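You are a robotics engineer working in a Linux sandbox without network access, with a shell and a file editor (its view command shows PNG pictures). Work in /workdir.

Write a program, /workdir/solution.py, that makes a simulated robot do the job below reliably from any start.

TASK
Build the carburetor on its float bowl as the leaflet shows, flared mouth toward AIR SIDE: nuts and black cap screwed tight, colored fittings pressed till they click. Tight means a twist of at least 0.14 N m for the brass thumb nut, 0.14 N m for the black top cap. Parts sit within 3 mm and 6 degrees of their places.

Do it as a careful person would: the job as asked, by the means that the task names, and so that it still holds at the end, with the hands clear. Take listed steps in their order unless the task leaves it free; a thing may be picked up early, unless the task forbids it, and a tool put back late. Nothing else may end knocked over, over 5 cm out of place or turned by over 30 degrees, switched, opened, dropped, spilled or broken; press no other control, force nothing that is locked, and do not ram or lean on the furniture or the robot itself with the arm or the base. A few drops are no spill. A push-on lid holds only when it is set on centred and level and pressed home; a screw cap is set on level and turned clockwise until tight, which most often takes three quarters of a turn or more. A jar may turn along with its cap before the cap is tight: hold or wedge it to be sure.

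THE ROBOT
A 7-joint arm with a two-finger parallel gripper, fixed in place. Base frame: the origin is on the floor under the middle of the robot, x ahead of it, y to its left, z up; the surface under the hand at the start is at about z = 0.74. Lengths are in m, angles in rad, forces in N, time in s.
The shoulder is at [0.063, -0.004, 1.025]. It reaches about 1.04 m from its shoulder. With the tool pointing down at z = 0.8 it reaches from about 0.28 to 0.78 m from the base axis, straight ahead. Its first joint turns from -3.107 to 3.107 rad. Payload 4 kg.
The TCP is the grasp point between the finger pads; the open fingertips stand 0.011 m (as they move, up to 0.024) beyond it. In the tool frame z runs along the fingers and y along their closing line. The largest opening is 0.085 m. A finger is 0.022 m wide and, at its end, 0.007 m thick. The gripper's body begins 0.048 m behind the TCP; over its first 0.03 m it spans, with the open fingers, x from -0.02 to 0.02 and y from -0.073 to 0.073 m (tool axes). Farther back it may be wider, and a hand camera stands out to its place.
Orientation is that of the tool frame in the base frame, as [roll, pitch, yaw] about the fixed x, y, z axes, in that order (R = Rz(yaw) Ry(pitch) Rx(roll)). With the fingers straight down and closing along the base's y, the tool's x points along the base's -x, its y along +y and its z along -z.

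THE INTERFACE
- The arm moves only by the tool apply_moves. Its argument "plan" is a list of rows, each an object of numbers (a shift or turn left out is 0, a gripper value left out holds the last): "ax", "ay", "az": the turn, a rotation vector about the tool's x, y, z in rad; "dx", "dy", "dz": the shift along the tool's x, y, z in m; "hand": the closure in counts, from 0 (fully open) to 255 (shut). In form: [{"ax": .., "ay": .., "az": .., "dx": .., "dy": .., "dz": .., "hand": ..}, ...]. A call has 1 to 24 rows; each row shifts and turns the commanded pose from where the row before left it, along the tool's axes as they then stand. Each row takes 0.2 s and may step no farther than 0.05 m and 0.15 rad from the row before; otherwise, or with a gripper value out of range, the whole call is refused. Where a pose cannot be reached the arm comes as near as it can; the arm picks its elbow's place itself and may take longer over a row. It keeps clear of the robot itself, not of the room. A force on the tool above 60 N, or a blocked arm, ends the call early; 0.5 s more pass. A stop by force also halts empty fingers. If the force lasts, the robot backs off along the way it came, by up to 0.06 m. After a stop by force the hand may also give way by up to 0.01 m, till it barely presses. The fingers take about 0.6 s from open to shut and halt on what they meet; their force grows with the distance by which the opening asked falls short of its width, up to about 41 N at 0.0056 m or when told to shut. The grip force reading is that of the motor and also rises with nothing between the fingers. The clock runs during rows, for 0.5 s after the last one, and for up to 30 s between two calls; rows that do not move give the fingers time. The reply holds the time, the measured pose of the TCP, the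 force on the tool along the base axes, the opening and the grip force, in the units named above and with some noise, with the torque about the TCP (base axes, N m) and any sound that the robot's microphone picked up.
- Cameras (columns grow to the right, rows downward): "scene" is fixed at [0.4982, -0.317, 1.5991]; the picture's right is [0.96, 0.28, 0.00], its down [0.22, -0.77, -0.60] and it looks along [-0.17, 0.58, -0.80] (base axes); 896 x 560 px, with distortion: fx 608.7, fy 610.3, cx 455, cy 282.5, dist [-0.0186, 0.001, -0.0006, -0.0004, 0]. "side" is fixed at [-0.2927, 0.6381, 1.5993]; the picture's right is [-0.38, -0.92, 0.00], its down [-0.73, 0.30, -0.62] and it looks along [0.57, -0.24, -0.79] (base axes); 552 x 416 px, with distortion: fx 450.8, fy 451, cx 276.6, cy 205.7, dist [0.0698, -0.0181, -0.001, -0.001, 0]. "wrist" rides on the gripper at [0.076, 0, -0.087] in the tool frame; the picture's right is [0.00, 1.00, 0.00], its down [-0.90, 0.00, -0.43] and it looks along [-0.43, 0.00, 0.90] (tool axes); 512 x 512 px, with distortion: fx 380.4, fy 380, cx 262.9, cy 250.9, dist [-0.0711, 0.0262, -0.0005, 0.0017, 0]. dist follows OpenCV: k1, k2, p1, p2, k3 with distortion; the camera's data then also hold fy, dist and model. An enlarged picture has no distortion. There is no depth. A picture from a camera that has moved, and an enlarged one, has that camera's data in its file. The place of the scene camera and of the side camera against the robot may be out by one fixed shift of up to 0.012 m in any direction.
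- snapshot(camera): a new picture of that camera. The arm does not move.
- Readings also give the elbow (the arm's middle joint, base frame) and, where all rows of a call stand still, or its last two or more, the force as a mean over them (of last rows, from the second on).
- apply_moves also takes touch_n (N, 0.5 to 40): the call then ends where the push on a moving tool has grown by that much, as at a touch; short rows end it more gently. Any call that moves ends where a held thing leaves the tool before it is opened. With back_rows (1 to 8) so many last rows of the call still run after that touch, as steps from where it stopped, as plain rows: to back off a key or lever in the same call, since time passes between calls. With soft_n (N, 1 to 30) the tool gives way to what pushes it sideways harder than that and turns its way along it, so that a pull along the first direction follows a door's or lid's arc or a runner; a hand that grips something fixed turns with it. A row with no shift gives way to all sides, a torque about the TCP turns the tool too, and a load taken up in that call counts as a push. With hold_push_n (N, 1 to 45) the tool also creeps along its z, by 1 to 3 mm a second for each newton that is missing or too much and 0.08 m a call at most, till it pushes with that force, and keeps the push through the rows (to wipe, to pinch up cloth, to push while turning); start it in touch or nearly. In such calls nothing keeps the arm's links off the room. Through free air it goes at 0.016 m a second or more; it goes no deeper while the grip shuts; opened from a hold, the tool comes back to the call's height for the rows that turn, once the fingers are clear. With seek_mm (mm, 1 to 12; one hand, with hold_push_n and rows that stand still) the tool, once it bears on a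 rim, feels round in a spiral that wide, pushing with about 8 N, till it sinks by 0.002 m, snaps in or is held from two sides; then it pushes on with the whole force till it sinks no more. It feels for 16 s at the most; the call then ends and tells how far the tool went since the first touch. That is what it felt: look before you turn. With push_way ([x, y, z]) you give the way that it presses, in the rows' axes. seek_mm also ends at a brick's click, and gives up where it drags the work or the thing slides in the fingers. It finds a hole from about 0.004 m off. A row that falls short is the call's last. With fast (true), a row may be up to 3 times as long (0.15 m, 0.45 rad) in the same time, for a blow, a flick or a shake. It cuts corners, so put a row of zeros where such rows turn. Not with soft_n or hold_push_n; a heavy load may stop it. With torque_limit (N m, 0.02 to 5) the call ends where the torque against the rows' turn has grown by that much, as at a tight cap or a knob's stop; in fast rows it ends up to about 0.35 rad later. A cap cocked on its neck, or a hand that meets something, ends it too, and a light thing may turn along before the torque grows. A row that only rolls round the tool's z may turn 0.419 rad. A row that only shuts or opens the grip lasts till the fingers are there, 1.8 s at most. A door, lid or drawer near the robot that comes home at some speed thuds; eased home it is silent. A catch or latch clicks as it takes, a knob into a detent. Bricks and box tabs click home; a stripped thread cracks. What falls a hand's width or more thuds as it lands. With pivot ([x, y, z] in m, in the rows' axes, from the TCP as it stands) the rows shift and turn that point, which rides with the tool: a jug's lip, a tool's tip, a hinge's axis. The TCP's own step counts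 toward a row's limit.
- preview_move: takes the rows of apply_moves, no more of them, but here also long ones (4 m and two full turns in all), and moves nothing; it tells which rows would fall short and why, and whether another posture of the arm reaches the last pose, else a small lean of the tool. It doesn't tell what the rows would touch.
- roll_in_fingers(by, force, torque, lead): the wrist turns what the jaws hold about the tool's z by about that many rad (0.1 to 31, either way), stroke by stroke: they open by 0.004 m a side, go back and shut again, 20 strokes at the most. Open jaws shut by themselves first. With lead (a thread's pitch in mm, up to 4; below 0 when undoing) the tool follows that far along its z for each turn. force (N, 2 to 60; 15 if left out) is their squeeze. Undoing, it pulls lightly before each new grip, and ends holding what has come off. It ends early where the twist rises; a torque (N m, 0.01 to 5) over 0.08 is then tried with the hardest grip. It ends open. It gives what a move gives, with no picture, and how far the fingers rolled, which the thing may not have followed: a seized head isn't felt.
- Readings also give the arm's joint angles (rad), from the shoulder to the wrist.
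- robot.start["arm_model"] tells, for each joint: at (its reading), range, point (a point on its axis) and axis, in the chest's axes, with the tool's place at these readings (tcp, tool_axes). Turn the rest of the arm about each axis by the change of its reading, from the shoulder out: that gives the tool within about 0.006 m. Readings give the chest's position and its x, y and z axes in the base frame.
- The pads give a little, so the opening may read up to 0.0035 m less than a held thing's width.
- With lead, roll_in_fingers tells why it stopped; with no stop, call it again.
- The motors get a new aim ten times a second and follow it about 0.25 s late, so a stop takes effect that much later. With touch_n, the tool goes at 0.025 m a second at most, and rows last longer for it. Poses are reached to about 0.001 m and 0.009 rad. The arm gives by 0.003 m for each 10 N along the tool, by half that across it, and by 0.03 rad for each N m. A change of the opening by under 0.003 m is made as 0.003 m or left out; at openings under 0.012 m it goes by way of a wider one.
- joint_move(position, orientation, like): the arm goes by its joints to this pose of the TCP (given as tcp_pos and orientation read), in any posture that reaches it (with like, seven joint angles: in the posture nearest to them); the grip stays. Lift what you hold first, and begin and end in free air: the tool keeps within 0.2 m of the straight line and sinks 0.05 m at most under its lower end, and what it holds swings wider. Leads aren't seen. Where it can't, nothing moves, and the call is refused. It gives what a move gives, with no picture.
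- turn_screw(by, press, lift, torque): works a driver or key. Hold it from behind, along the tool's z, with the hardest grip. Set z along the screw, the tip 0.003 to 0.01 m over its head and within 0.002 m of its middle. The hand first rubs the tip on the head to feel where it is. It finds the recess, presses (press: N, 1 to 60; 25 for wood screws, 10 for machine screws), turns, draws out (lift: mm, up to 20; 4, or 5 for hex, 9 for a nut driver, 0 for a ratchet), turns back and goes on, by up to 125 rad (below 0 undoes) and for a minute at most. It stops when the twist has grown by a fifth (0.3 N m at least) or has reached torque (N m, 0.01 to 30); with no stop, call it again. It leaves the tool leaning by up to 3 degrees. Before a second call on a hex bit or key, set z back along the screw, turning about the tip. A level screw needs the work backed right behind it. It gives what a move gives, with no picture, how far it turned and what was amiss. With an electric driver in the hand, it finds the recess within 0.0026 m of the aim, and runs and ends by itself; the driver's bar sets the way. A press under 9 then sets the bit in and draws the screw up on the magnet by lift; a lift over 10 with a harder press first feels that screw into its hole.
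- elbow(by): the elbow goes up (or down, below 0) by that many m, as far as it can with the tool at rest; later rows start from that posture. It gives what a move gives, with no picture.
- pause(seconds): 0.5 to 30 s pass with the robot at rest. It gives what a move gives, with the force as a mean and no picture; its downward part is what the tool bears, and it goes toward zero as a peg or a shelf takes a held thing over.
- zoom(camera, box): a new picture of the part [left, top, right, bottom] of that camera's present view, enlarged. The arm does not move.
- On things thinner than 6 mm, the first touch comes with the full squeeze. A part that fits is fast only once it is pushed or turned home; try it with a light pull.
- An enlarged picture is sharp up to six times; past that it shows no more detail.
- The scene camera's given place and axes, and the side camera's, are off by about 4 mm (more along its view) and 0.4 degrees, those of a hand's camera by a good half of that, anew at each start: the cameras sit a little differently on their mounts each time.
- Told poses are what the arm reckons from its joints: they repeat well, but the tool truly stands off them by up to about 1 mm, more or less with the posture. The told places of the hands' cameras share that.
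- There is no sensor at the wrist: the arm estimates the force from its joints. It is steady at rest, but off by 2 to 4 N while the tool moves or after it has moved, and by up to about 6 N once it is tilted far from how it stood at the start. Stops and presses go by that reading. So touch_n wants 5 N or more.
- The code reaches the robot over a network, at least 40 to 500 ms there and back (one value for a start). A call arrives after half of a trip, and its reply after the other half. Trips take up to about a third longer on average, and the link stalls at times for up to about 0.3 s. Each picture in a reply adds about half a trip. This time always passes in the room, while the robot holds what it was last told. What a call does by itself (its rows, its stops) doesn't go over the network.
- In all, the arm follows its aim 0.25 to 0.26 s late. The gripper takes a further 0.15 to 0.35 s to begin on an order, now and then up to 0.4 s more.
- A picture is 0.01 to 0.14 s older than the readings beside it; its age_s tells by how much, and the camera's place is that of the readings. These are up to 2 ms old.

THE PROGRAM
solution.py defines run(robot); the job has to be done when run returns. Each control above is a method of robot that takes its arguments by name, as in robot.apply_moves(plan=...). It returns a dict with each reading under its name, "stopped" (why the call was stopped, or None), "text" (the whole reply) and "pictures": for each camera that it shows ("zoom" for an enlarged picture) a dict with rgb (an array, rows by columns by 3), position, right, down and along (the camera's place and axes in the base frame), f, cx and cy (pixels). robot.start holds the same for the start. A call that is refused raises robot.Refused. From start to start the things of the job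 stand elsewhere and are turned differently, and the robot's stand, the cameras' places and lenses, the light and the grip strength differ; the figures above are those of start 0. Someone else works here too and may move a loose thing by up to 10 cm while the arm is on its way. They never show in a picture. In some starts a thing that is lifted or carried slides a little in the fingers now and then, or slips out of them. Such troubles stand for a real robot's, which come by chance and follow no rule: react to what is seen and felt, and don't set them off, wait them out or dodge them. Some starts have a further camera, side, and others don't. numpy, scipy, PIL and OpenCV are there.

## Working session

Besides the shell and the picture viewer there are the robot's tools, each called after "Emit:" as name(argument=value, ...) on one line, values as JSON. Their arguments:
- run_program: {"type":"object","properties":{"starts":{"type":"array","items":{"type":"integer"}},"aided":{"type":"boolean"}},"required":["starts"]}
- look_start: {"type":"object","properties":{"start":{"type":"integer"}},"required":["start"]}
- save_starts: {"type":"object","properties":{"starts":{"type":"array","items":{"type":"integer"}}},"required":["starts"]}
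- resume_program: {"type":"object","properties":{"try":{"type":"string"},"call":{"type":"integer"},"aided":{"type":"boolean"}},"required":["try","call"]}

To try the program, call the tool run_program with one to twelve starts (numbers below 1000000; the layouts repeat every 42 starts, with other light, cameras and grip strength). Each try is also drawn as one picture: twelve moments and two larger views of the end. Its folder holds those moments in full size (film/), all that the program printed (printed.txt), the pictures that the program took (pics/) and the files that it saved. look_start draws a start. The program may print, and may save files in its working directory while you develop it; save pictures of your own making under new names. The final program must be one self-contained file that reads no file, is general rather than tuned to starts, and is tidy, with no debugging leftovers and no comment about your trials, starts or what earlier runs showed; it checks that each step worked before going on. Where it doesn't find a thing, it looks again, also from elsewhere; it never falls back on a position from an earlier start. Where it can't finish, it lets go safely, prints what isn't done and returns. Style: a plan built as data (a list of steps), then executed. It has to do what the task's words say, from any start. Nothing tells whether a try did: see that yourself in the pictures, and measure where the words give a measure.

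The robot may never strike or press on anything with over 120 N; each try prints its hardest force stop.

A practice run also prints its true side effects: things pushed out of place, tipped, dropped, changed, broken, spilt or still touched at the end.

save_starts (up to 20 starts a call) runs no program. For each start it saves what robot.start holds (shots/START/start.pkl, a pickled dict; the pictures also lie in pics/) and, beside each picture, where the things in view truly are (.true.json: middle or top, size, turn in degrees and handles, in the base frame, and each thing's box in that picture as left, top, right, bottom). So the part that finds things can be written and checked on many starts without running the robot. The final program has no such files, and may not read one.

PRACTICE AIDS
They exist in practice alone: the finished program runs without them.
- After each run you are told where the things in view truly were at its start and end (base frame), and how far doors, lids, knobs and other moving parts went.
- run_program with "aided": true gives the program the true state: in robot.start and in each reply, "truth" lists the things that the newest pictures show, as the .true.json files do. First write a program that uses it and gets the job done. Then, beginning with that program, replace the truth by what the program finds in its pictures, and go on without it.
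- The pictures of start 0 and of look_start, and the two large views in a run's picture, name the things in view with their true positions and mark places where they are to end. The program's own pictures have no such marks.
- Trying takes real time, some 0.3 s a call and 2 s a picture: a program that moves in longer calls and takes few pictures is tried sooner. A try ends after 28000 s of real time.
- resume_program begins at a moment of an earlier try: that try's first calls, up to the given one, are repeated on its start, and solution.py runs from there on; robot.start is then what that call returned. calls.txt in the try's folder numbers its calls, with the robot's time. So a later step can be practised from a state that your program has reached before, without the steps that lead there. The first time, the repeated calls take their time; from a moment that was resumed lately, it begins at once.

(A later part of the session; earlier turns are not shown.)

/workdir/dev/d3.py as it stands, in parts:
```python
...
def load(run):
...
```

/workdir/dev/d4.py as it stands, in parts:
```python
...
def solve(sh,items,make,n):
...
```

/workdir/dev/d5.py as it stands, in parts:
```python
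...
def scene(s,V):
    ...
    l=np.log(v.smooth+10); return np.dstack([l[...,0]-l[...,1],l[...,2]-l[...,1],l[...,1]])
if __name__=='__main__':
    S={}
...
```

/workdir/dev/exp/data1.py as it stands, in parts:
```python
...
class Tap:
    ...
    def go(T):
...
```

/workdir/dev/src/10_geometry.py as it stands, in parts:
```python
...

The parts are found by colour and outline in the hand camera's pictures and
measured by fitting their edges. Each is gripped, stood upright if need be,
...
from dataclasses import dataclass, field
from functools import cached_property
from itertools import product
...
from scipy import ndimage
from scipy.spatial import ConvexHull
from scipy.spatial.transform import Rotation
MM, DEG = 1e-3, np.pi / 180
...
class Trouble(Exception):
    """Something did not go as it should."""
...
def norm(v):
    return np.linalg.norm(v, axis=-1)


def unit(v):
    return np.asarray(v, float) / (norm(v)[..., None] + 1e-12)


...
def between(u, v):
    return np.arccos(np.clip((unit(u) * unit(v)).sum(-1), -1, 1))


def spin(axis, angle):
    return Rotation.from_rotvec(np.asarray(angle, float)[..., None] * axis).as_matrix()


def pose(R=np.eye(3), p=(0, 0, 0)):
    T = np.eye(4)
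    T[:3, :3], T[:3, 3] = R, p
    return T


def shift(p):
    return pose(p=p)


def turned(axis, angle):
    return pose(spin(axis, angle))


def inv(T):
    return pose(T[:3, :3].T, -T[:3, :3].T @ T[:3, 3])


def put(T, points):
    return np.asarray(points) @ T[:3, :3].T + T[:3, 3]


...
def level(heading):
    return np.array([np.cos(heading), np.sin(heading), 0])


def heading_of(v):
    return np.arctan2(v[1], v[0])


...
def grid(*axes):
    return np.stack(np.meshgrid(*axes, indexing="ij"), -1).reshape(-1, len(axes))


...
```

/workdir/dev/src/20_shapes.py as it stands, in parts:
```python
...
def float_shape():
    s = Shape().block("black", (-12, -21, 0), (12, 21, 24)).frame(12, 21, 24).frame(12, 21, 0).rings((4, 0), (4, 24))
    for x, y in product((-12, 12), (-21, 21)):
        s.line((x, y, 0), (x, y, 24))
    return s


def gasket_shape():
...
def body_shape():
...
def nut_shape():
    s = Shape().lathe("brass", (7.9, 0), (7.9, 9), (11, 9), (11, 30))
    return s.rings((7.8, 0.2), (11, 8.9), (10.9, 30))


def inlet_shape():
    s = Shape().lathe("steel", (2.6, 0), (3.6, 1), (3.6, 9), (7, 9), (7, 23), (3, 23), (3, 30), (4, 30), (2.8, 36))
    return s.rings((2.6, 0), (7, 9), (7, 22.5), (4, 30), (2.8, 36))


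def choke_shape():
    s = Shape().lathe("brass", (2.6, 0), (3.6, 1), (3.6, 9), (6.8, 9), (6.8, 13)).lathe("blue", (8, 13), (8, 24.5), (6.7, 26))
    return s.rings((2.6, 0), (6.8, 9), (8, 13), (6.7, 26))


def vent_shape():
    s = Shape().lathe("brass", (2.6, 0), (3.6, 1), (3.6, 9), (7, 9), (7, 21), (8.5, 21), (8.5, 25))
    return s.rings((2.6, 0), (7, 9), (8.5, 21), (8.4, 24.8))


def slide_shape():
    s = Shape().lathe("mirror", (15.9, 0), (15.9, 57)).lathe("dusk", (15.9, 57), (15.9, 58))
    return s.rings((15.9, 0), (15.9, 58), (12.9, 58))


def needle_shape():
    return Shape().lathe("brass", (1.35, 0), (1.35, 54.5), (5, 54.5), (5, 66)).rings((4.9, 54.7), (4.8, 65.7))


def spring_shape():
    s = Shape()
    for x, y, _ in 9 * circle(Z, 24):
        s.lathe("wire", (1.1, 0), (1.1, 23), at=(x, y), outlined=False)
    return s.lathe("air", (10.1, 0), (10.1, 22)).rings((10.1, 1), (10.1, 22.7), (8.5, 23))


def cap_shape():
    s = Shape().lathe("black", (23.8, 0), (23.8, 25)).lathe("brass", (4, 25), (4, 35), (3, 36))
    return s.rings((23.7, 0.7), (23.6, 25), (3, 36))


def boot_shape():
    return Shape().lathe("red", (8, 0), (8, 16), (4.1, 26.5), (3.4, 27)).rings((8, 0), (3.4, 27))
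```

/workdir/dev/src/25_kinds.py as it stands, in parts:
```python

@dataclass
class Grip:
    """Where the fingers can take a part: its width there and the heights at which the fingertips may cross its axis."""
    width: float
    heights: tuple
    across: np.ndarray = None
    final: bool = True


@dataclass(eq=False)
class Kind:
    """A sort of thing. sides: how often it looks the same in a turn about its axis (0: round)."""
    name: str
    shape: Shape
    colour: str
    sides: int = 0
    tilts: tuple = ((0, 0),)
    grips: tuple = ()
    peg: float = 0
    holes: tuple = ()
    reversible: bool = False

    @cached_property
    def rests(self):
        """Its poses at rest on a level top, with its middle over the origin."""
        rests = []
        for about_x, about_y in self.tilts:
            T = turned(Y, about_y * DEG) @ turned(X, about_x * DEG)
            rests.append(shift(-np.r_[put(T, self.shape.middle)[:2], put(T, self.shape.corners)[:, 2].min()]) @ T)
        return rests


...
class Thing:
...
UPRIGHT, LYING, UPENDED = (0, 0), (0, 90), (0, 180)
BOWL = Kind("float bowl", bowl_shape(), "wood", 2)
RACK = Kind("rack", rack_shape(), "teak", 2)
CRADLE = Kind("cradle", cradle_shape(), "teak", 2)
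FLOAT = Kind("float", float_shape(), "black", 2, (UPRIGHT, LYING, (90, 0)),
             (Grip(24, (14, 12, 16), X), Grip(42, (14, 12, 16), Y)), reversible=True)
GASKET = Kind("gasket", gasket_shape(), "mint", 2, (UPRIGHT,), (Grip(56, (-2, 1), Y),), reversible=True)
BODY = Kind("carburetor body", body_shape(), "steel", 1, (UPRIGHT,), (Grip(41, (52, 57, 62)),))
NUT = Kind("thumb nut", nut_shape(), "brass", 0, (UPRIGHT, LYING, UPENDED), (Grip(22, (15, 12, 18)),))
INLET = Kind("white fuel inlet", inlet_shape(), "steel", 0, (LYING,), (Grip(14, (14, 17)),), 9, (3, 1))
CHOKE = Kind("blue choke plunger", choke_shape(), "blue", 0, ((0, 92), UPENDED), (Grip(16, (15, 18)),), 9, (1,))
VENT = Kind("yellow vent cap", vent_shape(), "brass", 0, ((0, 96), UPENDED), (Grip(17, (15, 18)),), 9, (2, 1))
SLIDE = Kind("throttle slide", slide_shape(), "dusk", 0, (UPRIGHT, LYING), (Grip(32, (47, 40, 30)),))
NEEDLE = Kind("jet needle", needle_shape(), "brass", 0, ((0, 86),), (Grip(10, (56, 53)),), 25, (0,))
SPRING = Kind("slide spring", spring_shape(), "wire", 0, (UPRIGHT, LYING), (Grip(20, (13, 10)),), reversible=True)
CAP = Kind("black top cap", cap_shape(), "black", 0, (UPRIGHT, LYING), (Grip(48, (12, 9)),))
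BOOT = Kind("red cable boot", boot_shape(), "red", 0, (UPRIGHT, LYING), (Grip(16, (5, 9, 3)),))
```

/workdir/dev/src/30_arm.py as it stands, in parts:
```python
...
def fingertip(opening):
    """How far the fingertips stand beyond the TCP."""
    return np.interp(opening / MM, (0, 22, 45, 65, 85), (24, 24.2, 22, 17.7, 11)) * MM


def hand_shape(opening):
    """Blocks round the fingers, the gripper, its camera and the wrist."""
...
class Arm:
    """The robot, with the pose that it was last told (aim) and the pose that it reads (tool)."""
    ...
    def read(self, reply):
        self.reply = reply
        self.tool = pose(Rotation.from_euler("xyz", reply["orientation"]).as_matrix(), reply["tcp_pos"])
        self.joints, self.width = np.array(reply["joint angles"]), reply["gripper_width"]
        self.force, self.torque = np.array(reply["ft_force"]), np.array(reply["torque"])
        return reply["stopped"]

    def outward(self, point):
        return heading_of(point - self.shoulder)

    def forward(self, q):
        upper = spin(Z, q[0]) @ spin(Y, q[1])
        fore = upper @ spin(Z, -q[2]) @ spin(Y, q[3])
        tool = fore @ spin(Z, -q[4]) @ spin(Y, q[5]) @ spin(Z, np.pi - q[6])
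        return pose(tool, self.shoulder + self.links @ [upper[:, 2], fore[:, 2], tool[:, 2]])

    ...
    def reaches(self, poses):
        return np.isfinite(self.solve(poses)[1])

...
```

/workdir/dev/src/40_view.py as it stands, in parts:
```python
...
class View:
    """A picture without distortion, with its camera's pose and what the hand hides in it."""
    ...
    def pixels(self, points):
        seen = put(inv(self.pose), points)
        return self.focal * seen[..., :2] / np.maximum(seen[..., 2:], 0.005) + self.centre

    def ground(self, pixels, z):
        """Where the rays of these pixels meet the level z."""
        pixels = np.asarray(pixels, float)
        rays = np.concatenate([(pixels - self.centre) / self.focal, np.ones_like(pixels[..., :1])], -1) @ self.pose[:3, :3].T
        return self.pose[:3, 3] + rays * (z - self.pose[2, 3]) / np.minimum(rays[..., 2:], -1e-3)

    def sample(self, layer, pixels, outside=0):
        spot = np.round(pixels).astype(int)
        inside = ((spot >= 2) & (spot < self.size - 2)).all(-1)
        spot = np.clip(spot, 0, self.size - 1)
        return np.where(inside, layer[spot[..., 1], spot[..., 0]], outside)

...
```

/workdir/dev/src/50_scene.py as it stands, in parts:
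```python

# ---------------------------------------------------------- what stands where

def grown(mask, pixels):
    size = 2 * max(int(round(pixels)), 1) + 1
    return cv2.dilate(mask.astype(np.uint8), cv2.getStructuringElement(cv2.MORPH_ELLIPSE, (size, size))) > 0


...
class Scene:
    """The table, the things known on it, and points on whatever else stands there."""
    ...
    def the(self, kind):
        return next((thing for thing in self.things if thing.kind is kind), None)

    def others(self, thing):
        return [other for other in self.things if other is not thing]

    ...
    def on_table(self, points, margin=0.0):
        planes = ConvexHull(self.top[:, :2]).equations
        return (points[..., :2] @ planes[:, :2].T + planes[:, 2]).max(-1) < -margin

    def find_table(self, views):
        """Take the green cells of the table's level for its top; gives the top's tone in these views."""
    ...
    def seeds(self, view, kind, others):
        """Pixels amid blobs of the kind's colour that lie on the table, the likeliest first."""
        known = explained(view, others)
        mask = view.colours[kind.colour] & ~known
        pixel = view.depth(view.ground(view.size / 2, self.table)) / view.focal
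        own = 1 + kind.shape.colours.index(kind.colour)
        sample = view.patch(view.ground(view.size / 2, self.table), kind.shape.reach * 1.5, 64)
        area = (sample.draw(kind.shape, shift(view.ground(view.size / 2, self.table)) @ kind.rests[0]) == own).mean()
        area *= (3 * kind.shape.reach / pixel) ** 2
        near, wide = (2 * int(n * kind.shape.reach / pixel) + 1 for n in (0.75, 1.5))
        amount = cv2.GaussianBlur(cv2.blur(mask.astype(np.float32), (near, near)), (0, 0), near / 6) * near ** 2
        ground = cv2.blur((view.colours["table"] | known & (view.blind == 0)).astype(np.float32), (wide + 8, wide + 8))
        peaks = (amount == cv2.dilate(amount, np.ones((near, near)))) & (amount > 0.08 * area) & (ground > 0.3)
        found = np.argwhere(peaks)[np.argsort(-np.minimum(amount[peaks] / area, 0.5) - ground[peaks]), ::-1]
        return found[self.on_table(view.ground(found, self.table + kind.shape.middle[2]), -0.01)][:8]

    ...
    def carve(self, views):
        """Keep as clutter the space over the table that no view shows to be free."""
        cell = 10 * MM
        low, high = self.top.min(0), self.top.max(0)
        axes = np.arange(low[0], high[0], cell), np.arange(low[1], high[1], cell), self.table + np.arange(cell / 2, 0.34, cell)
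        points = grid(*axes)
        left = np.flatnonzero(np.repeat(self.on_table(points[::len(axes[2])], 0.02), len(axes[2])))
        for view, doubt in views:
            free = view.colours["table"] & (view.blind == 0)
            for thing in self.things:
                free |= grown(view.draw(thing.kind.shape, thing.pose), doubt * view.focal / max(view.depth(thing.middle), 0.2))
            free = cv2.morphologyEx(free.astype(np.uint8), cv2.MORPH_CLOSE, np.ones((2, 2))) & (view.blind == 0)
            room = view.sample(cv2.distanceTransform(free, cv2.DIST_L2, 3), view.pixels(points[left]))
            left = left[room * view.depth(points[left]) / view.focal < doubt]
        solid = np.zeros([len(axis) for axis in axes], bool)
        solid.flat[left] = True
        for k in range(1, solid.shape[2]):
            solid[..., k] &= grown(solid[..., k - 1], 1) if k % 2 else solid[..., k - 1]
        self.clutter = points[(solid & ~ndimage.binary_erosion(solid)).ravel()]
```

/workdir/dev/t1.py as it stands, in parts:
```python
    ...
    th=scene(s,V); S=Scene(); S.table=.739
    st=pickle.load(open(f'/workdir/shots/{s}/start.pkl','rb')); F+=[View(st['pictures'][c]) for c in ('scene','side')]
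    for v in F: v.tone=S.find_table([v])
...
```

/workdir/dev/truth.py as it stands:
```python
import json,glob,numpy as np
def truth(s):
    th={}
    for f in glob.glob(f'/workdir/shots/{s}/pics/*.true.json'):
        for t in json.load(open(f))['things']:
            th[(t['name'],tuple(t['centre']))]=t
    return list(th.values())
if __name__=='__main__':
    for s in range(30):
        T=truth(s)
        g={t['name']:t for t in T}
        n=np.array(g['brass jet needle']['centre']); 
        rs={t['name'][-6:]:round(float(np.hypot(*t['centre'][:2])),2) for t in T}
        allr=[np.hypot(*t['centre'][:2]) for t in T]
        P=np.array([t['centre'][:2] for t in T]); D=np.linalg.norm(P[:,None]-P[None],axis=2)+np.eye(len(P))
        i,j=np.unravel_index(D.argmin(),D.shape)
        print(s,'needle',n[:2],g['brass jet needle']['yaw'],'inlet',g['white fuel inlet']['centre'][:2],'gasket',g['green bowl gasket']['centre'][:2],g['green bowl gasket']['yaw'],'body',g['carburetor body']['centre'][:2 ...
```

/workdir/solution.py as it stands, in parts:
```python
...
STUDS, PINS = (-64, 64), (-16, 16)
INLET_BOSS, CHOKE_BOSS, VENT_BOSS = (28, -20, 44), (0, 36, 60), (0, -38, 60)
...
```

View /workdir/dev/a.png

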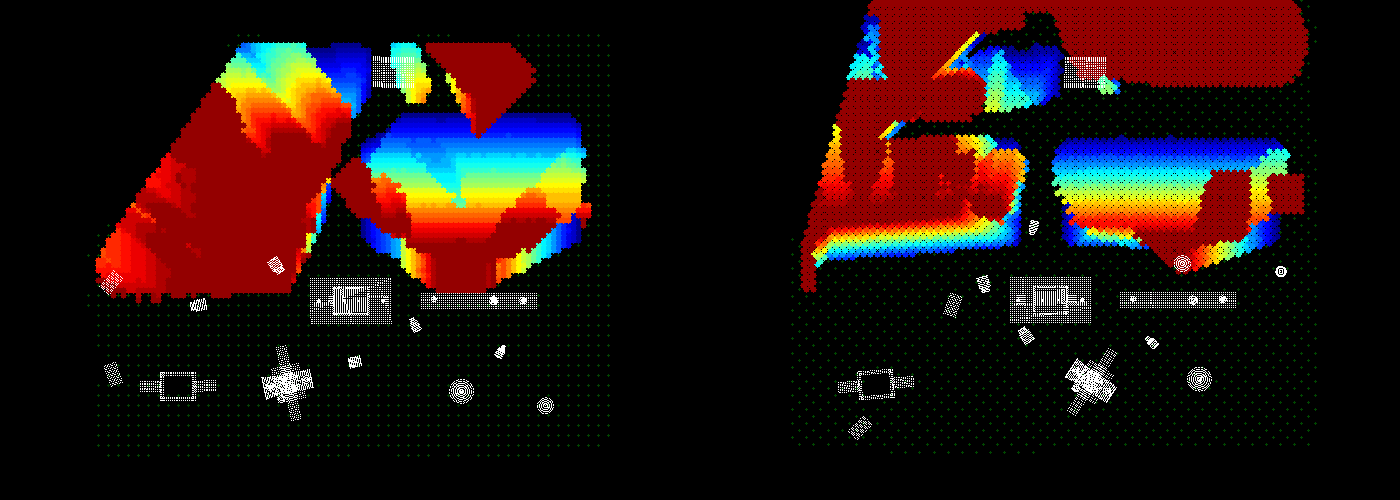

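```bash
cd /workdir/dev/src && python3 - <<'E'
p='50_scene.py'; s=open(p).read()
s=s.replace('''        for k in range(1, solid.shape[2]):
            solid[..., k] &= grown(solid[..., k - 1], 1) if k % 2 else solid[..., k - 1]
''','''        solid = np.logical_and.accumulate(solid, axis=2)
''')
s=s.replace('''        return found[self.on_table(view.ground(found, self.table + kind.shape.middle[2]), -0.01)][:8]''','''        places = view.ground(found, self.table + kind.shape.middle[2])
        return found[self.on_table(places, -0.01) & (norm(places[:, :2]) < FARTHEST)][:8]''')
s=s.replace('''def grown(mask''','''FARTHEST = 1.0


def grown(mask''')
s=s.replace("# ---------------------------------------------------------- what stands where\n\n","# ---------------------------------------------------------- what stands where\n\n")
open(p,'w').write(s)
p='25_kinds.py'; s=open(p).read()
a=s.index('@dataclass\nclass Grip'); b=s.index('@dataclass(eq=False)\nclass Kind')
s=s[:a]+'''@dataclass
class Grip:
    """Where the fingers can take a part (mm): its width, the stretch of its axis that has this width,
    how much of that the pads had best cover, and the closing line (None: any)."""
    width: float
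    zone: tuple
    bite: float
    across: np.ndarray = None


'''+s[b:]
a=s.index('FLOAT = Kind')
s=s[:a]+'''FLOAT = Kind("float", float_shape(), "black", 2, (UPRIGHT, LYING, (90, 0)),
             (Grip(24, (0, 24), 8, X), Grip(42, (0, 24), 8, Y)), reversible=True)
GASKET = Kind("gasket", gasket_shape(), "mint", 2, (UPRIGHT,), (Grip(56, (0, 3), 3, Y),), reversible=True)
BODY = Kind("carburetor body", body_shape(), "steel", 1, (UPRIGHT,), (Grip(41, (46, 68), 15, X),))
NUT = Kind("thumb nut", nut_shape(), "brass", 0, (UPRIGHT, LYING, UPENDED), (Grip(22, (9, 30), 12),))
INLET = Kind("white fuel inlet", inlet_shape(), "steel", 0, (LYING,), (Grip(14, (9, 23), 8),), 9)
CHOKE = Kind("blue choke plunger", choke_shape(), "blue", 0, ((0, 92), UPENDED), (Grip(16, (13, 25), 9),), 9)
VENT = Kind("yellow vent cap", vent_shape(), "brass", 0, ((0, 84), UPENDED), (Grip(17, (14, 25), 8),), 9)
SLIDE = Kind("throttle slide", slide_shape(), "dusk", 0, (UPRIGHT, LYING), (Grip(32, (0, 58), 10),))
NEEDLE = Kind("jet needle", needle_shape(), "brass", 0, ((0, 86),), (Grip(10, (54.5, 66), 7),), 25)
SPRING = Kind("slide spring", spring_shape(), "wire", 0, (UPRIGHT, LYING), (Grip(20, (0, 23), 8),), reversible=True)
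CAP = Kind("black top cap", cap_shape(), "black", 0, (UPRIGHT, LYING), (Grip(48, (0, 25), 11),))
BOOT = Kind("red cable boot", boot_shape(), "red", 0, (UPRIGHT, LYING), (Grip(16, (0, 16), 10),))


@dataclass
class Step:
    """One step of the leaflet. Lengths are in mm.

    seat: the part's place on the thing that it goes onto. entry: how far over its seat it first meets
    that thing. drop: how far over its seat it may be let go. lean: how far the hand may lean (degrees).
    """
    name: str
    kind: Kind
    onto: Kind
    seat: tuple
    way: str
    entry: float
    drop: float = 0
    lean: float = 0


PLAN = [
    Step("first float on its pin", FLOAT, BOWL, (PINS[0], 0, 23), "set", 29, 20),
    Step("second float on its pin", FLOAT, BOWL, (PINS[1], 0, 23), "set", 29, 20),
    Step("gasket over the studs", GASKET, BOWL, (0, 0, 52), "set", 22, 5),
    Step("body over the studs", BODY, BOWL, (0, 0, 55), "set", 19),
    Step("first thumb nut", NUT, BOWL, (STUDS[0], 0, 59), "screw", 15),
    Step("second thumb nut", NUT, BOWL, (STUDS[1], 0, 59), "screw", 15),
    Step("white inlet in the side boss", INLET, BODY, (*INLET_BOSS[:2], INLET_BOSS[2] - 9), "press", 9, 4, 20),
    Step("blue choke in the rear boss", CHOKE, BODY, (*CHOKE_BOSS[:2], CHOKE_BOSS[2] - 9), "press", 9, 4, 20),
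    Step("yellow vent in the front boss", VENT, BODY, (*VENT_BOSS[:2], VENT_BOSS[2] - 9), "press", 9, 4, 20),
    Step("slide in the tower", SLIDE, BODY, (0, 0, 12), "set", 66, 30),
    Step("needle in the slide", NEEDLE, BODY, (0, 0, 12), "set", 60, 30),
    Step("spring in the slide", SPRING, BODY, (0, 0, 66), "set", 12, 10),
    Step("black cap on the tower", CAP, BODY, (0, 0, 68), "screw", 10),
    Step("red boot on the cap", BOOT, CAP, (0, 0, 25), "press", 11, 4, 20),
]
'''
s=s.replace("    holes: tuple = ()\n","")
open(p,'w').write(s)
E
cat > 60_planner.py <<'E'


# ------------------------------------------------------- grasps and free ways

HOVER, SPARE = 65 * MM, 10 * MM


class Space:
    """What the hand has to keep clear of."""

    def __init__(self, scene, without=None):
        self.table = scene.table
        skins = [put(thing.pose, thing.kind.shape.skin) for thing in scene.others(without)]
        self.points = np.vstack([scene.clutter, *skins]).astype(np.float32)

    def gap(self, T, hand, enough=0.02):
        """The least distance between the hand at this pose and anything else, up to enough."""
        least = min(enough, put(T, hand.corners)[:, 2].min() - self.table + 2 * MM)
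        if least < 3 * MM:
            return least - 2 * MM
        near = put(inv(T).astype(np.float32), self.points)
        near = near[((near > hand.corners.min(0) - least) & (near < hand.corners.max(0) + least)).all(1)]
        for low, high, _ in hand.blocks:
            if len(near):
                least = min(least, norm(np.maximum(np.maximum(low - near, near - high), 0)).min())
        return least

    def clear(self, poses, hand, margin):
        return all(self.gap(T, hand, margin + 2 * MM) >= margin or
                   margin > MM and self.over_table(T, hand, margin) for T in poses)

    def over_table(self, T, hand, margin):
        return False
E
cat > 60_planner.py <<'E'


# ------------------------------------------------------- grasps and free ways

HOVER, SPARE = 65 * MM, 11 * MM
MARGINS = (5 * MM, 2.5 * MM, 0.8 * MM)


def raised(T, height):
    return shift(height * Z) @ T


def backed(T, distance):
    return T @ shift(-distance * Z)


def lowest(shape, T):
    return put(T, shape.corners)[:, 2].min()


class Space:
    """What the hand has to keep clear of."""

    def __init__(self, scene, without=None):
        self.table = scene.table
        skins = [put(thing.pose, thing.kind.shape.skin) for thing in scene.others(without)]
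        self.points = np.vstack([scene.clutter, *skins]).astype(np.float32)

    def gap(self, T, hand, enough):
        """The least distance between the hand at this pose and the things, up to enough."""
        corners = put(T, hand.corners)
        low, high = (corners.min(0) - enough).astype(np.float32), (corners.max(0) + enough).astype(np.float32)
        near = self.points[self.points[:, 2] > low[2]]
        for k in (0, 1):
            near = near[(near[:, k] > low[k]) & (near[:, k] < high[k])]
        near = put(inv(T), near)
        near = near[((near > hand.corners.min(0) - enough) & (near < hand.corners.max(0) + enough)).all(1)]
        for low, high, _ in hand.blocks if len(near) else ():
            enough = min(enough, norm(np.maximum(np.maximum(low - near, near - high), 0)).min())
        return enough

    def clear(self, poses, hand, margin):
        return all(lowest(hand, T) > self.table + 0.8 * MM and self.gap(T, hand, margin) >= margin for T in poses)


@dataclass
class Grasp:
    """The tool's pose in a part's frame. Grasps with the same key differ by a turn about a round part's axis only."""
    pose: np.ndarray
    width: float
    lean: float
    cost: float
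    key: tuple


@cache
def grasps_of(kind):
    grasps = []
    for grip in kind.grips:
        first, last = grip.zone
        stretch = np.linspace(first, last, 41)
        lines = [level(k * 15 * DEG) for k in range(24)] if grip.across is None else [grip.across, -grip.across]
        for lean, height, past in product(range(-180, 180, 15), np.arange(first - 3, last + 4, 2.0), (0, 3, 6)):
            sin, cos = np.sin(lean * DEG), np.cos(lean * DEG)
            if past and abs(sin) < 0.6:
                continue
            behind_tip, aside = (stretch - height) * cos + past, (stretch - height) * sin
            covered = (behind_tip > 1.2) & (behind_tip < 36) & (abs(aside) < 10)
            bite = covered.mean() * (last - first)
            if bite < 0.5 * grip.bite or bite > grip.bite + 12:
                continue
            cost = 1.5 * max(1 - bite / grip.bite, 0) + 0.03 * max(bite - grip.bite, 0) + 0.3 * (grip is not kind.grips[0])
            cost += 0.5 * max(1 - behind_tip[covered].mean() / 4, 0)
            if abs(sin) > 0.6:
                cost += 0.02 * abs(stretch[covered].mean() - np.clip(kind.shape.middle[2] / MM, first, last))
            for number, line in enumerate(lines):
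                along = sin * np.cross(line, Z) - cos * Z
                point = height * MM * Z + (past * MM - fingertip(grip.width * MM)) * along
                key = (grip.width, lean, height, past, number if kind.sides == 1 else 0)
                grasps.append(Grasp(pose(np.c_[np.cross(line, along), line, along], point), grip.width * MM, abs(lean), cost, key))
    return sorted(grasps, key=lambda grasp: grasp.cost)


def squared(thing):
    """The same thing in the frame that suits planning: the upper end up if both are alike, y level if it is round."""
    T, kind = thing.pose, thing.kind
    if kind.reversible and T[2, 2] < -0.3:
        T = reversed_pose(kind, T)
    if kind.sides == 0 and abs(T[2, 2]) < 0.9:
        side = unit(np.cross(Z, T[:3, 2]))
        T = pose(np.c_[np.cross(side, T[:3, 2]), side, T[:3, 2]], T[:3, 3])
    return T


def reversed_pose(kind, T):
    return T @ shift(2 * kind.shape.middle[2] * Z) @ turned(X, np.pi)


@dataclass
class Place:
    """Poses that would all do for a part, how far over them it first meets something, and may be let go."""
    poses: np.ndarray
    entry: float = 0
    drop: float = 0
    lean: float = 180
    screwed: bool = False


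class Planner:
    def __init__(self, arm, scene):
        self.arm, self.scene = arm, scene

    def seat(self, step):
        seat = self.scene.the(step.onto).pose @ shift(np.array(step.seat) * MM)
        count = step.kind.sides or 24
        poses = np.array([seat @ turned(Z, 2 * np.pi * k / count) for k in range(count)])
        return Place(poses, step.entry * MM, step.drop * MM, step.lean, step.way == "screw")

    def free_spots(self, thing):
        """Roomy spots on the table at an easy reach, the best first."""
        spots = self.scene.top[self.scene.on_table(self.scene.top, 0.06)]
        spots = spots[abs(norm((spots - self.arm.shoulder)[:, :2]) - 0.5) < 0.13]
        room = cKDTree(Space(self.scene, thing).points[:, :2]).query(spots[:, :2])[0]
        easy = abs(norm((spots - self.arm.shoulder)[:, :2]) - 0.5)
        merit = np.minimum(room, 0.11) - 0.2 * easy - 0.04 * norm(spots - thing.middle)
        chosen = []
        for spot, free in zip(spots[np.argsort(-merit)], room[np.argsort(-merit)]):
            if free > thing.kind.shape.reach + 0.015 and all(norm(spot - other) > 0.08 for other in chosen):
                chosen.append(np.r_[spot[:2], self.scene.table])
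        return chosen[:3]

    def stopovers(self, thing):
        """Places from which a part is easier to take rightly, the best first."""
        kind, spots, rack = thing.kind, self.free_spots(thing), self.scene.the(RACK)
        around = [turned(Z, k * 15 * DEG) for k in range(24)]
        if kind.peg and rack:
            for number in (1, 2, 3) if kind.peg < 20 else (0,):
                hole = self.scene.hole(number)
                if all(norm((other.middle - hole)[:2]) > 15 * MM for other in self.scene.things if other is not rack):
                    yield Place(np.array([shift(hole - kind.peg * MM * Z) @ T for T in around]), kind.peg * MM, 0.5 * kind.peg * MM)
        if UPRIGHT in kind.tilts:
            for spot in spots:
                yield Place(np.array([shift(spot) @ T @ kind.rests[0] for T in around]))
        for rest, spot in product([rest for rest in kind.rests if abs(rest[2, 2]) < 0.5], spots):
            inward = self.arm.outward(spot) + np.pi - heading_of(rest[:3, 2])
            poses = [shift(spot) @ turned(Z, inward + aside * DEG) @ rest for aside in (0, -20, 20)]
            if kind.sides == 0:
                poses = [T @ roll for T in poses for roll in around]
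            yield Place(np.array(poses))

    def arc(self, T, width, space, margin, rise=0.0):
        """The longest free turn of the hand about its own axis here: its first pose and its angle."""
        middle = T @ turned(Z, self.arm.solve(T)[0][0, 6])
        angles = np.arange(-150, 151, 10) * DEG
        hand = hand_shape(width + 7 * MM)
        poses = [middle @ turned(Z, angle) for angle in angles]
        free = [reached and space.clear([P], hand, margin) and self.arm.reaches(raised(P, rise))[0]
                for P, reached in zip(poses, self.arm.reaches(poses))]
        runs = [run for run, in ndimage.find_objects(ndimage.label(free)[0])]
        if not runs:
            return T, 0
        run = max(runs, key=lambda run: run.stop - run.start)
        return poses[run.start], angles[run.stop - 1] - angles[run.start]

    def delivery(self, place, hold, width, space, margin):
        """The part's pose at a place for this hold (the tool in the part's frame), and how far over it the hand stays clear."""
        tools = place.poses @ hold
        over = np.array([raised(T, place.entry + 15 * MM) for T in tools])
        cost = self.arm.solve(tools)[1] + self.arm.solve(over)[1] + np.where(tools[:, 2, 2] < -0.3, 0, np.inf)
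        hand = hand_shape(width + 7 * MM)
        if place.screwed and np.isfinite(cost.min()):
            first, angle = self.arc(tools[cost.argmin()], width, space, margin, place.entry + 15 * MM)
            return (first @ inv(hold), 0) if angle > 35 * DEG else None
        for k in np.argsort(cost)[:np.isfinite(cost).sum()]:
            if space.clear([raised(tools[k], place.drop), over[k], backed(over[k], 30 * MM)], hand, margin):
                height = place.drop
                while height > 0 and space.clear([raised(tools[k], max(height - MM, 0))], hand, min(margin, 1.5 * MM)):
                    height = max(height - MM, 0)
                return place.poses[k], height
        return None

    def way_out(self, thing, T):
        """The tool's poses that take a gripped part off its rest."""
        racked = thing.kind.peg and thing.pose[2, 2] > 0.9
        up = raised(T, (thing.kind.peg * bool(racked) + 10) * MM)
        return [up, backed(up, 35 * MM)]

    def grasp(self, thing, places, shunned=()):
        """The best grasp with which a part can be taken and brought to one of the places, and that place."""
        frames = [squared(thing)]
        if thing.kind.reversible and abs(frames[0][2, 2]) < 0.3:
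            frames.append(squared(Thing(thing.kind, reversed_pose(thing.kind, frames[0]))))
        options = [(frame, grasp) for frame in frames for grasp in grasps_of(thing.kind)]
        tools = np.array([frame @ grasp.pose for frame, grasp in options])
        kept = np.flatnonzero((tools[:, 2, 2] < -0.4) & (abs(tools[:, 2, 1]) < 0.52))
        tools, lean = tools[kept], np.arccos(-tools[kept, 2, 2].clip(-1, 1))
        cost = np.array([options[k][1].cost for k in kept]) + 0.5 * lean ** 2 + 2.5 * abs(tools[:, 2, 1])
        cost += self.arm.solve(tools)[1] + 0 * self.arm.solve(tools @ shift(-HOVER * Z))[1].clip(0, 1)
        cost[~self.arm.reaches(tools @ shift(-HOVER * Z))] = np.inf
        around, without = Space(self.scene), Space(self.scene, thing)

        @cache
        def takes(k, margin):
            width = options[kept[k]][1].width
            out, hand = self.way_out(thing, tools[k]), hand_shape(width + SPARE)
            return (lowest(hand_shape(width), tools[k]) > self.scene.table + 0.8 * MM and self.arm.reaches(out).all()
                    and without.clear([backed(tools[k], back * HOVER) for back in (0, 0.25, 0.6, 1)] + out, hand, margin)
                    and around.clear([tools[k]], hand, 0.8 * MM))

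        for place in places:
            for margin in MARGINS:
                delivered = {}
                for k in np.argsort(cost)[:np.isfinite(cost).sum()]:
                    frame, grasp = options[kept[k]]
                    if grasp.lean > place.lean or delivered.get(grasp.key) is False or not takes(k, margin):
                        continue
                    if any(norm(T[:3, 3] - tools[k][:3, 3]) < 0.01 and between(T[:3, 0], tools[k][:3, 0]) < 0.4 for T in shunned):
                        continue
                    delivered[grasp.key] = self.delivery(place, grasp.pose, grasp.width, without, min(margin, 2 * MM)) is not None
                    if delivered[grasp.key]:
                        thing.pose = frame
                        return grasp, place
        raise Trouble(f"no free way to take the {thing.kind.name}")

    def route(self, goal, hand, held):
        """Poses to go by, joint by joint, so as to come to the goal without touching anything."""
        arm, space = self.arm, Space(self.scene, held)
        ends = [space.gap(T, hand, 0.03) for T in (arm.aim, goal)]

        def lifted(T, height, radius):
            T = raised(T, max(self.scene.table + height - lowest(hand, T), 0))
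            inward = -level(arm.outward(T[:3, 3]))
            T = shift(inward * max(norm((T[:3, 3] - arm.shoulder)[:2]) - radius, 0)) @ T
            return next((P for P in (shift(inward * k * 0.02) @ T for k in range(20)) if arm.reaches(P)[0]), T)

        def passes(way, margin):
            joints, costs = arm.solve([arm.aim] + way)
            if not np.isfinite(costs[1:]).all():
                return False
            for a, b in zip(joints, joints[1:]):
                for t in np.linspace(0, 1, 3 + int(abs(b - a) @ (40, 40, 0, 30, 15, 15, 7)))[1:]:
                    T = arm.forward(a + (b - a) * t)
                    near = [0.6 * gap + 0.15 * norm((T - end)[:3, 3]) for gap, end in zip(ends, (arm.aim, goal))]
                    if not space.clear([T], hand, min(margin, *near)):
                        return False
            return True

        short = norm((goal - arm.aim)[:2, 3]) < 0.1 or min(lowest(hand, arm.aim), lowest(hand, goal)) > self.scene.table + 0.09
        ways = [[goal]] if short else []
        for height, radius in ((0.1, 1), (0.16, 1), (0.16, 0.45), (0.22, 1), (0.22, 0.45), (0.36, 1), (0.36, 0.45)):
            way = [lifted(arm.aim, height, radius), lifted(goal, height, radius), goal]
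            ways.append([T for T, same in zip(way, (arm.aim, goal, None)) if same is None or norm((T - same)[:3, 3]) > 5 * MM])
        for margin, way in product((0.02, 0.008, 0.002), ways):
            if passes(way, margin):
                return way
        raise Trouble("no free way for the hand")
E
sed -i 's/^from functools import cached_property/from functools import cache, cached_property/; s/^from scipy.spatial import ConvexHull/from scipy.spatial import ConvexHull, cKDTree/' 10_geometry.py
sed -i 's/        cost += self.arm.solve(tools)\[1\] + 0 \*.*/        cost += self.arm.solve(tools)[1]/' 60_planner.py
cd ..; cat > t2.py <<'E'
"offline planning over all saved layouts, with true places and boxes for the stands"
from d5 import *
import time
KINDS=dict(bowl=BOWL,rack=RACK,gasket=GASKET,cradle=CRADLE,body=BODY,cap=CAP,float=FLOAT,boot=BOOT,choke=CHOKE,inlet=INLET,nut=NUT,vent=VENT,needle=NEEDLE,spring=SPRING,slide=SLIDE)
class Fake:
    def __init__(s,st): s.start=st
def world(s):
    st=pickle.load(open(f'/workdir/shots/{s}/start.pkl','rb')); arm=Arm(Fake(st)); S=Scene(); S.table=.739
    for k,sh,T in scene(s,[]):
        if k in('bowl','rack'): T=raised(T,-.001)
        if k=='bowl': B=T
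        if k in('nut','choke','boot','float','cap','slide','spring','body'): T=raised(T,S.table-lowest(sh,T))
        S.things.append(Thing(KINDS[k],T,1,k not in('bowl','rack','cradle')))
    S.top=put(B,grid(np.arange(-.52,.52,.02),np.arange(-.31,.5,.02),[0]))
    F=[View(st['pictures'][c]) for c in ('scene','side')]
    right=grid(np.arange(.025,.46,.01),np.arange(.11,.16,.01),np.arange(0.005,.34,.01))
    # left stand: front edge from the scene picture
    v=F[0]; top=S.top; v.tone=S.find_table([v]); S.top=top
    g=grid(np.arange(-.5,.02,.01),np.arange(.04,.3,.01),[0]); l=(v.tint-v.tone); white=(l[...,0]>.12)&(l[...,2]>.1); white=cv2.morphologyEx(cv2.morphologyEx(white.astype(np.uint8),cv2.MORPH_OPEN,np.ones((3,3))),cv2.MORPH_CLOSE,np.ones((7,7)))
    w=v.sample(white,v.pixels(put(B,g))).reshape(52,-1); lab,n=ndimage.label(ndimage.binary_opening(w,np.ones((3,3)))); w=lab==1+np.bincount(lab.ravel())[1:].argmax(); P=g[w.ravel()]
    xs=np.arange(-.4,-.12,.01); fr=np.array([P[abs(P[:,0]-x)<.015,1].min() if (abs(P[:,0]-x)<.015).any() else np.nan for x in xs]); ok=np.isfinite(fr)
    from scipy.stats import theilslopes
    a,b=theilslopes(fr[ok],xs[ok])[:2]; ang=np.arctan(a); c=np.array([-.255,.215,0]); d=(a*c[0]+b-c[1])*np.cos(ang)-.008
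    left=grid(np.arange(-.22,.22,.01),np.arange(0,.15,.01),np.arange(0.005,.34,.01)); left=left[(left[:,2]<.06+left[:,1]*3)&(left[:,2]>-.02+left[:,1]*3)|(abs(left[:,0])>.205)&(left[:,2]<.06+left[:,1]*3)]
    left=put(pose(spin(Z,ang),c),left+(0,d,0))
    S.clutter=put(B,np.vstack([left,right])); return arm,S,ang,d
if __name__=='__main__':
  for s in map(int,sys.argv[1:]):
    arm,S,ang,d=world(s); P=Planner(arm,S); out=[]; t0=time.time()
    for step in PLAN:
        th=next(t for t in S.things if t.kind is step.kind and t.loose); seat=P.seat(step); txt=step.kind.name.split()[-1][:5]
        for it in range(4):
            try:
                import itertools
                g,pl=P.grasp(th,itertools.chain([seat],P.stopovers(th)))
            except Trouble as e: txt+=' FAIL'; th.pose=seat.poses[0]; break
            tool=th.pose@g.pose; txt+=' %d'%round(between(tool[:3,2],-Z)/DEG)+('r%d'%round(abs(tool[2,1])/DEG) if abs(tool[2,1])>.1 else '')
            T,h=P.delivery(pl,g.pose,g.width,Space(S,th),.8*MM); th.pose=T
            if pl is seat:
                if h: txt+='h%.0f'%(h/MM)
                if pl.screwed: txt+='a%.0f'%(P.arc(T@g.pose,g.width,Space(S,th),2*MM)[1]/DEG)
                break
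            txt+='U' if T[2,2]>.9 else 'L'
        else: txt+=' LOOP'
        th.loose=False; out.append(txt)
    print(s,'%.0f %.3f'%(ang/DEG,d),'|'.join(out),'%.0fs'%(time.time()-t0),flush=True)
E
python3 t2.py 0 1 2
```

```text
0 0 -0.093 float 0h16|float 0h16|gaske 0|body 0|nut 30U 0a100|nut 0L 0L 0L 0L LOOP|inlet 0|plung 13L 2L 2L 2L LOOP|cap 0|slide 0h19|needl 0h10|sprin 0|cap 0a300|boot 0L 0L 0L 0L LOOP 31s
1 6 -0.062 float 0h16|float 0h16|gaske 0|body 0|nut 30U 0a100|nut 30U 0a90|inlet 0|plung FAIL|cap 0|slide 0h19|needl 0h10|sprin 15U 0|cap 0a300|boot 0L 0L 0L 0L LOOP 19s
2 4 -0.102 float 0h16|float 0h16|gaske 0|body 0|nut FAIL|nut 0L 0L 0L 0L LOOP|inlet 0|plung 32U 0h4|cap 0|slide 15U 0h19|needl 0h10|sprin 15U 0|cap 0a300|boot FAIL 17s
```

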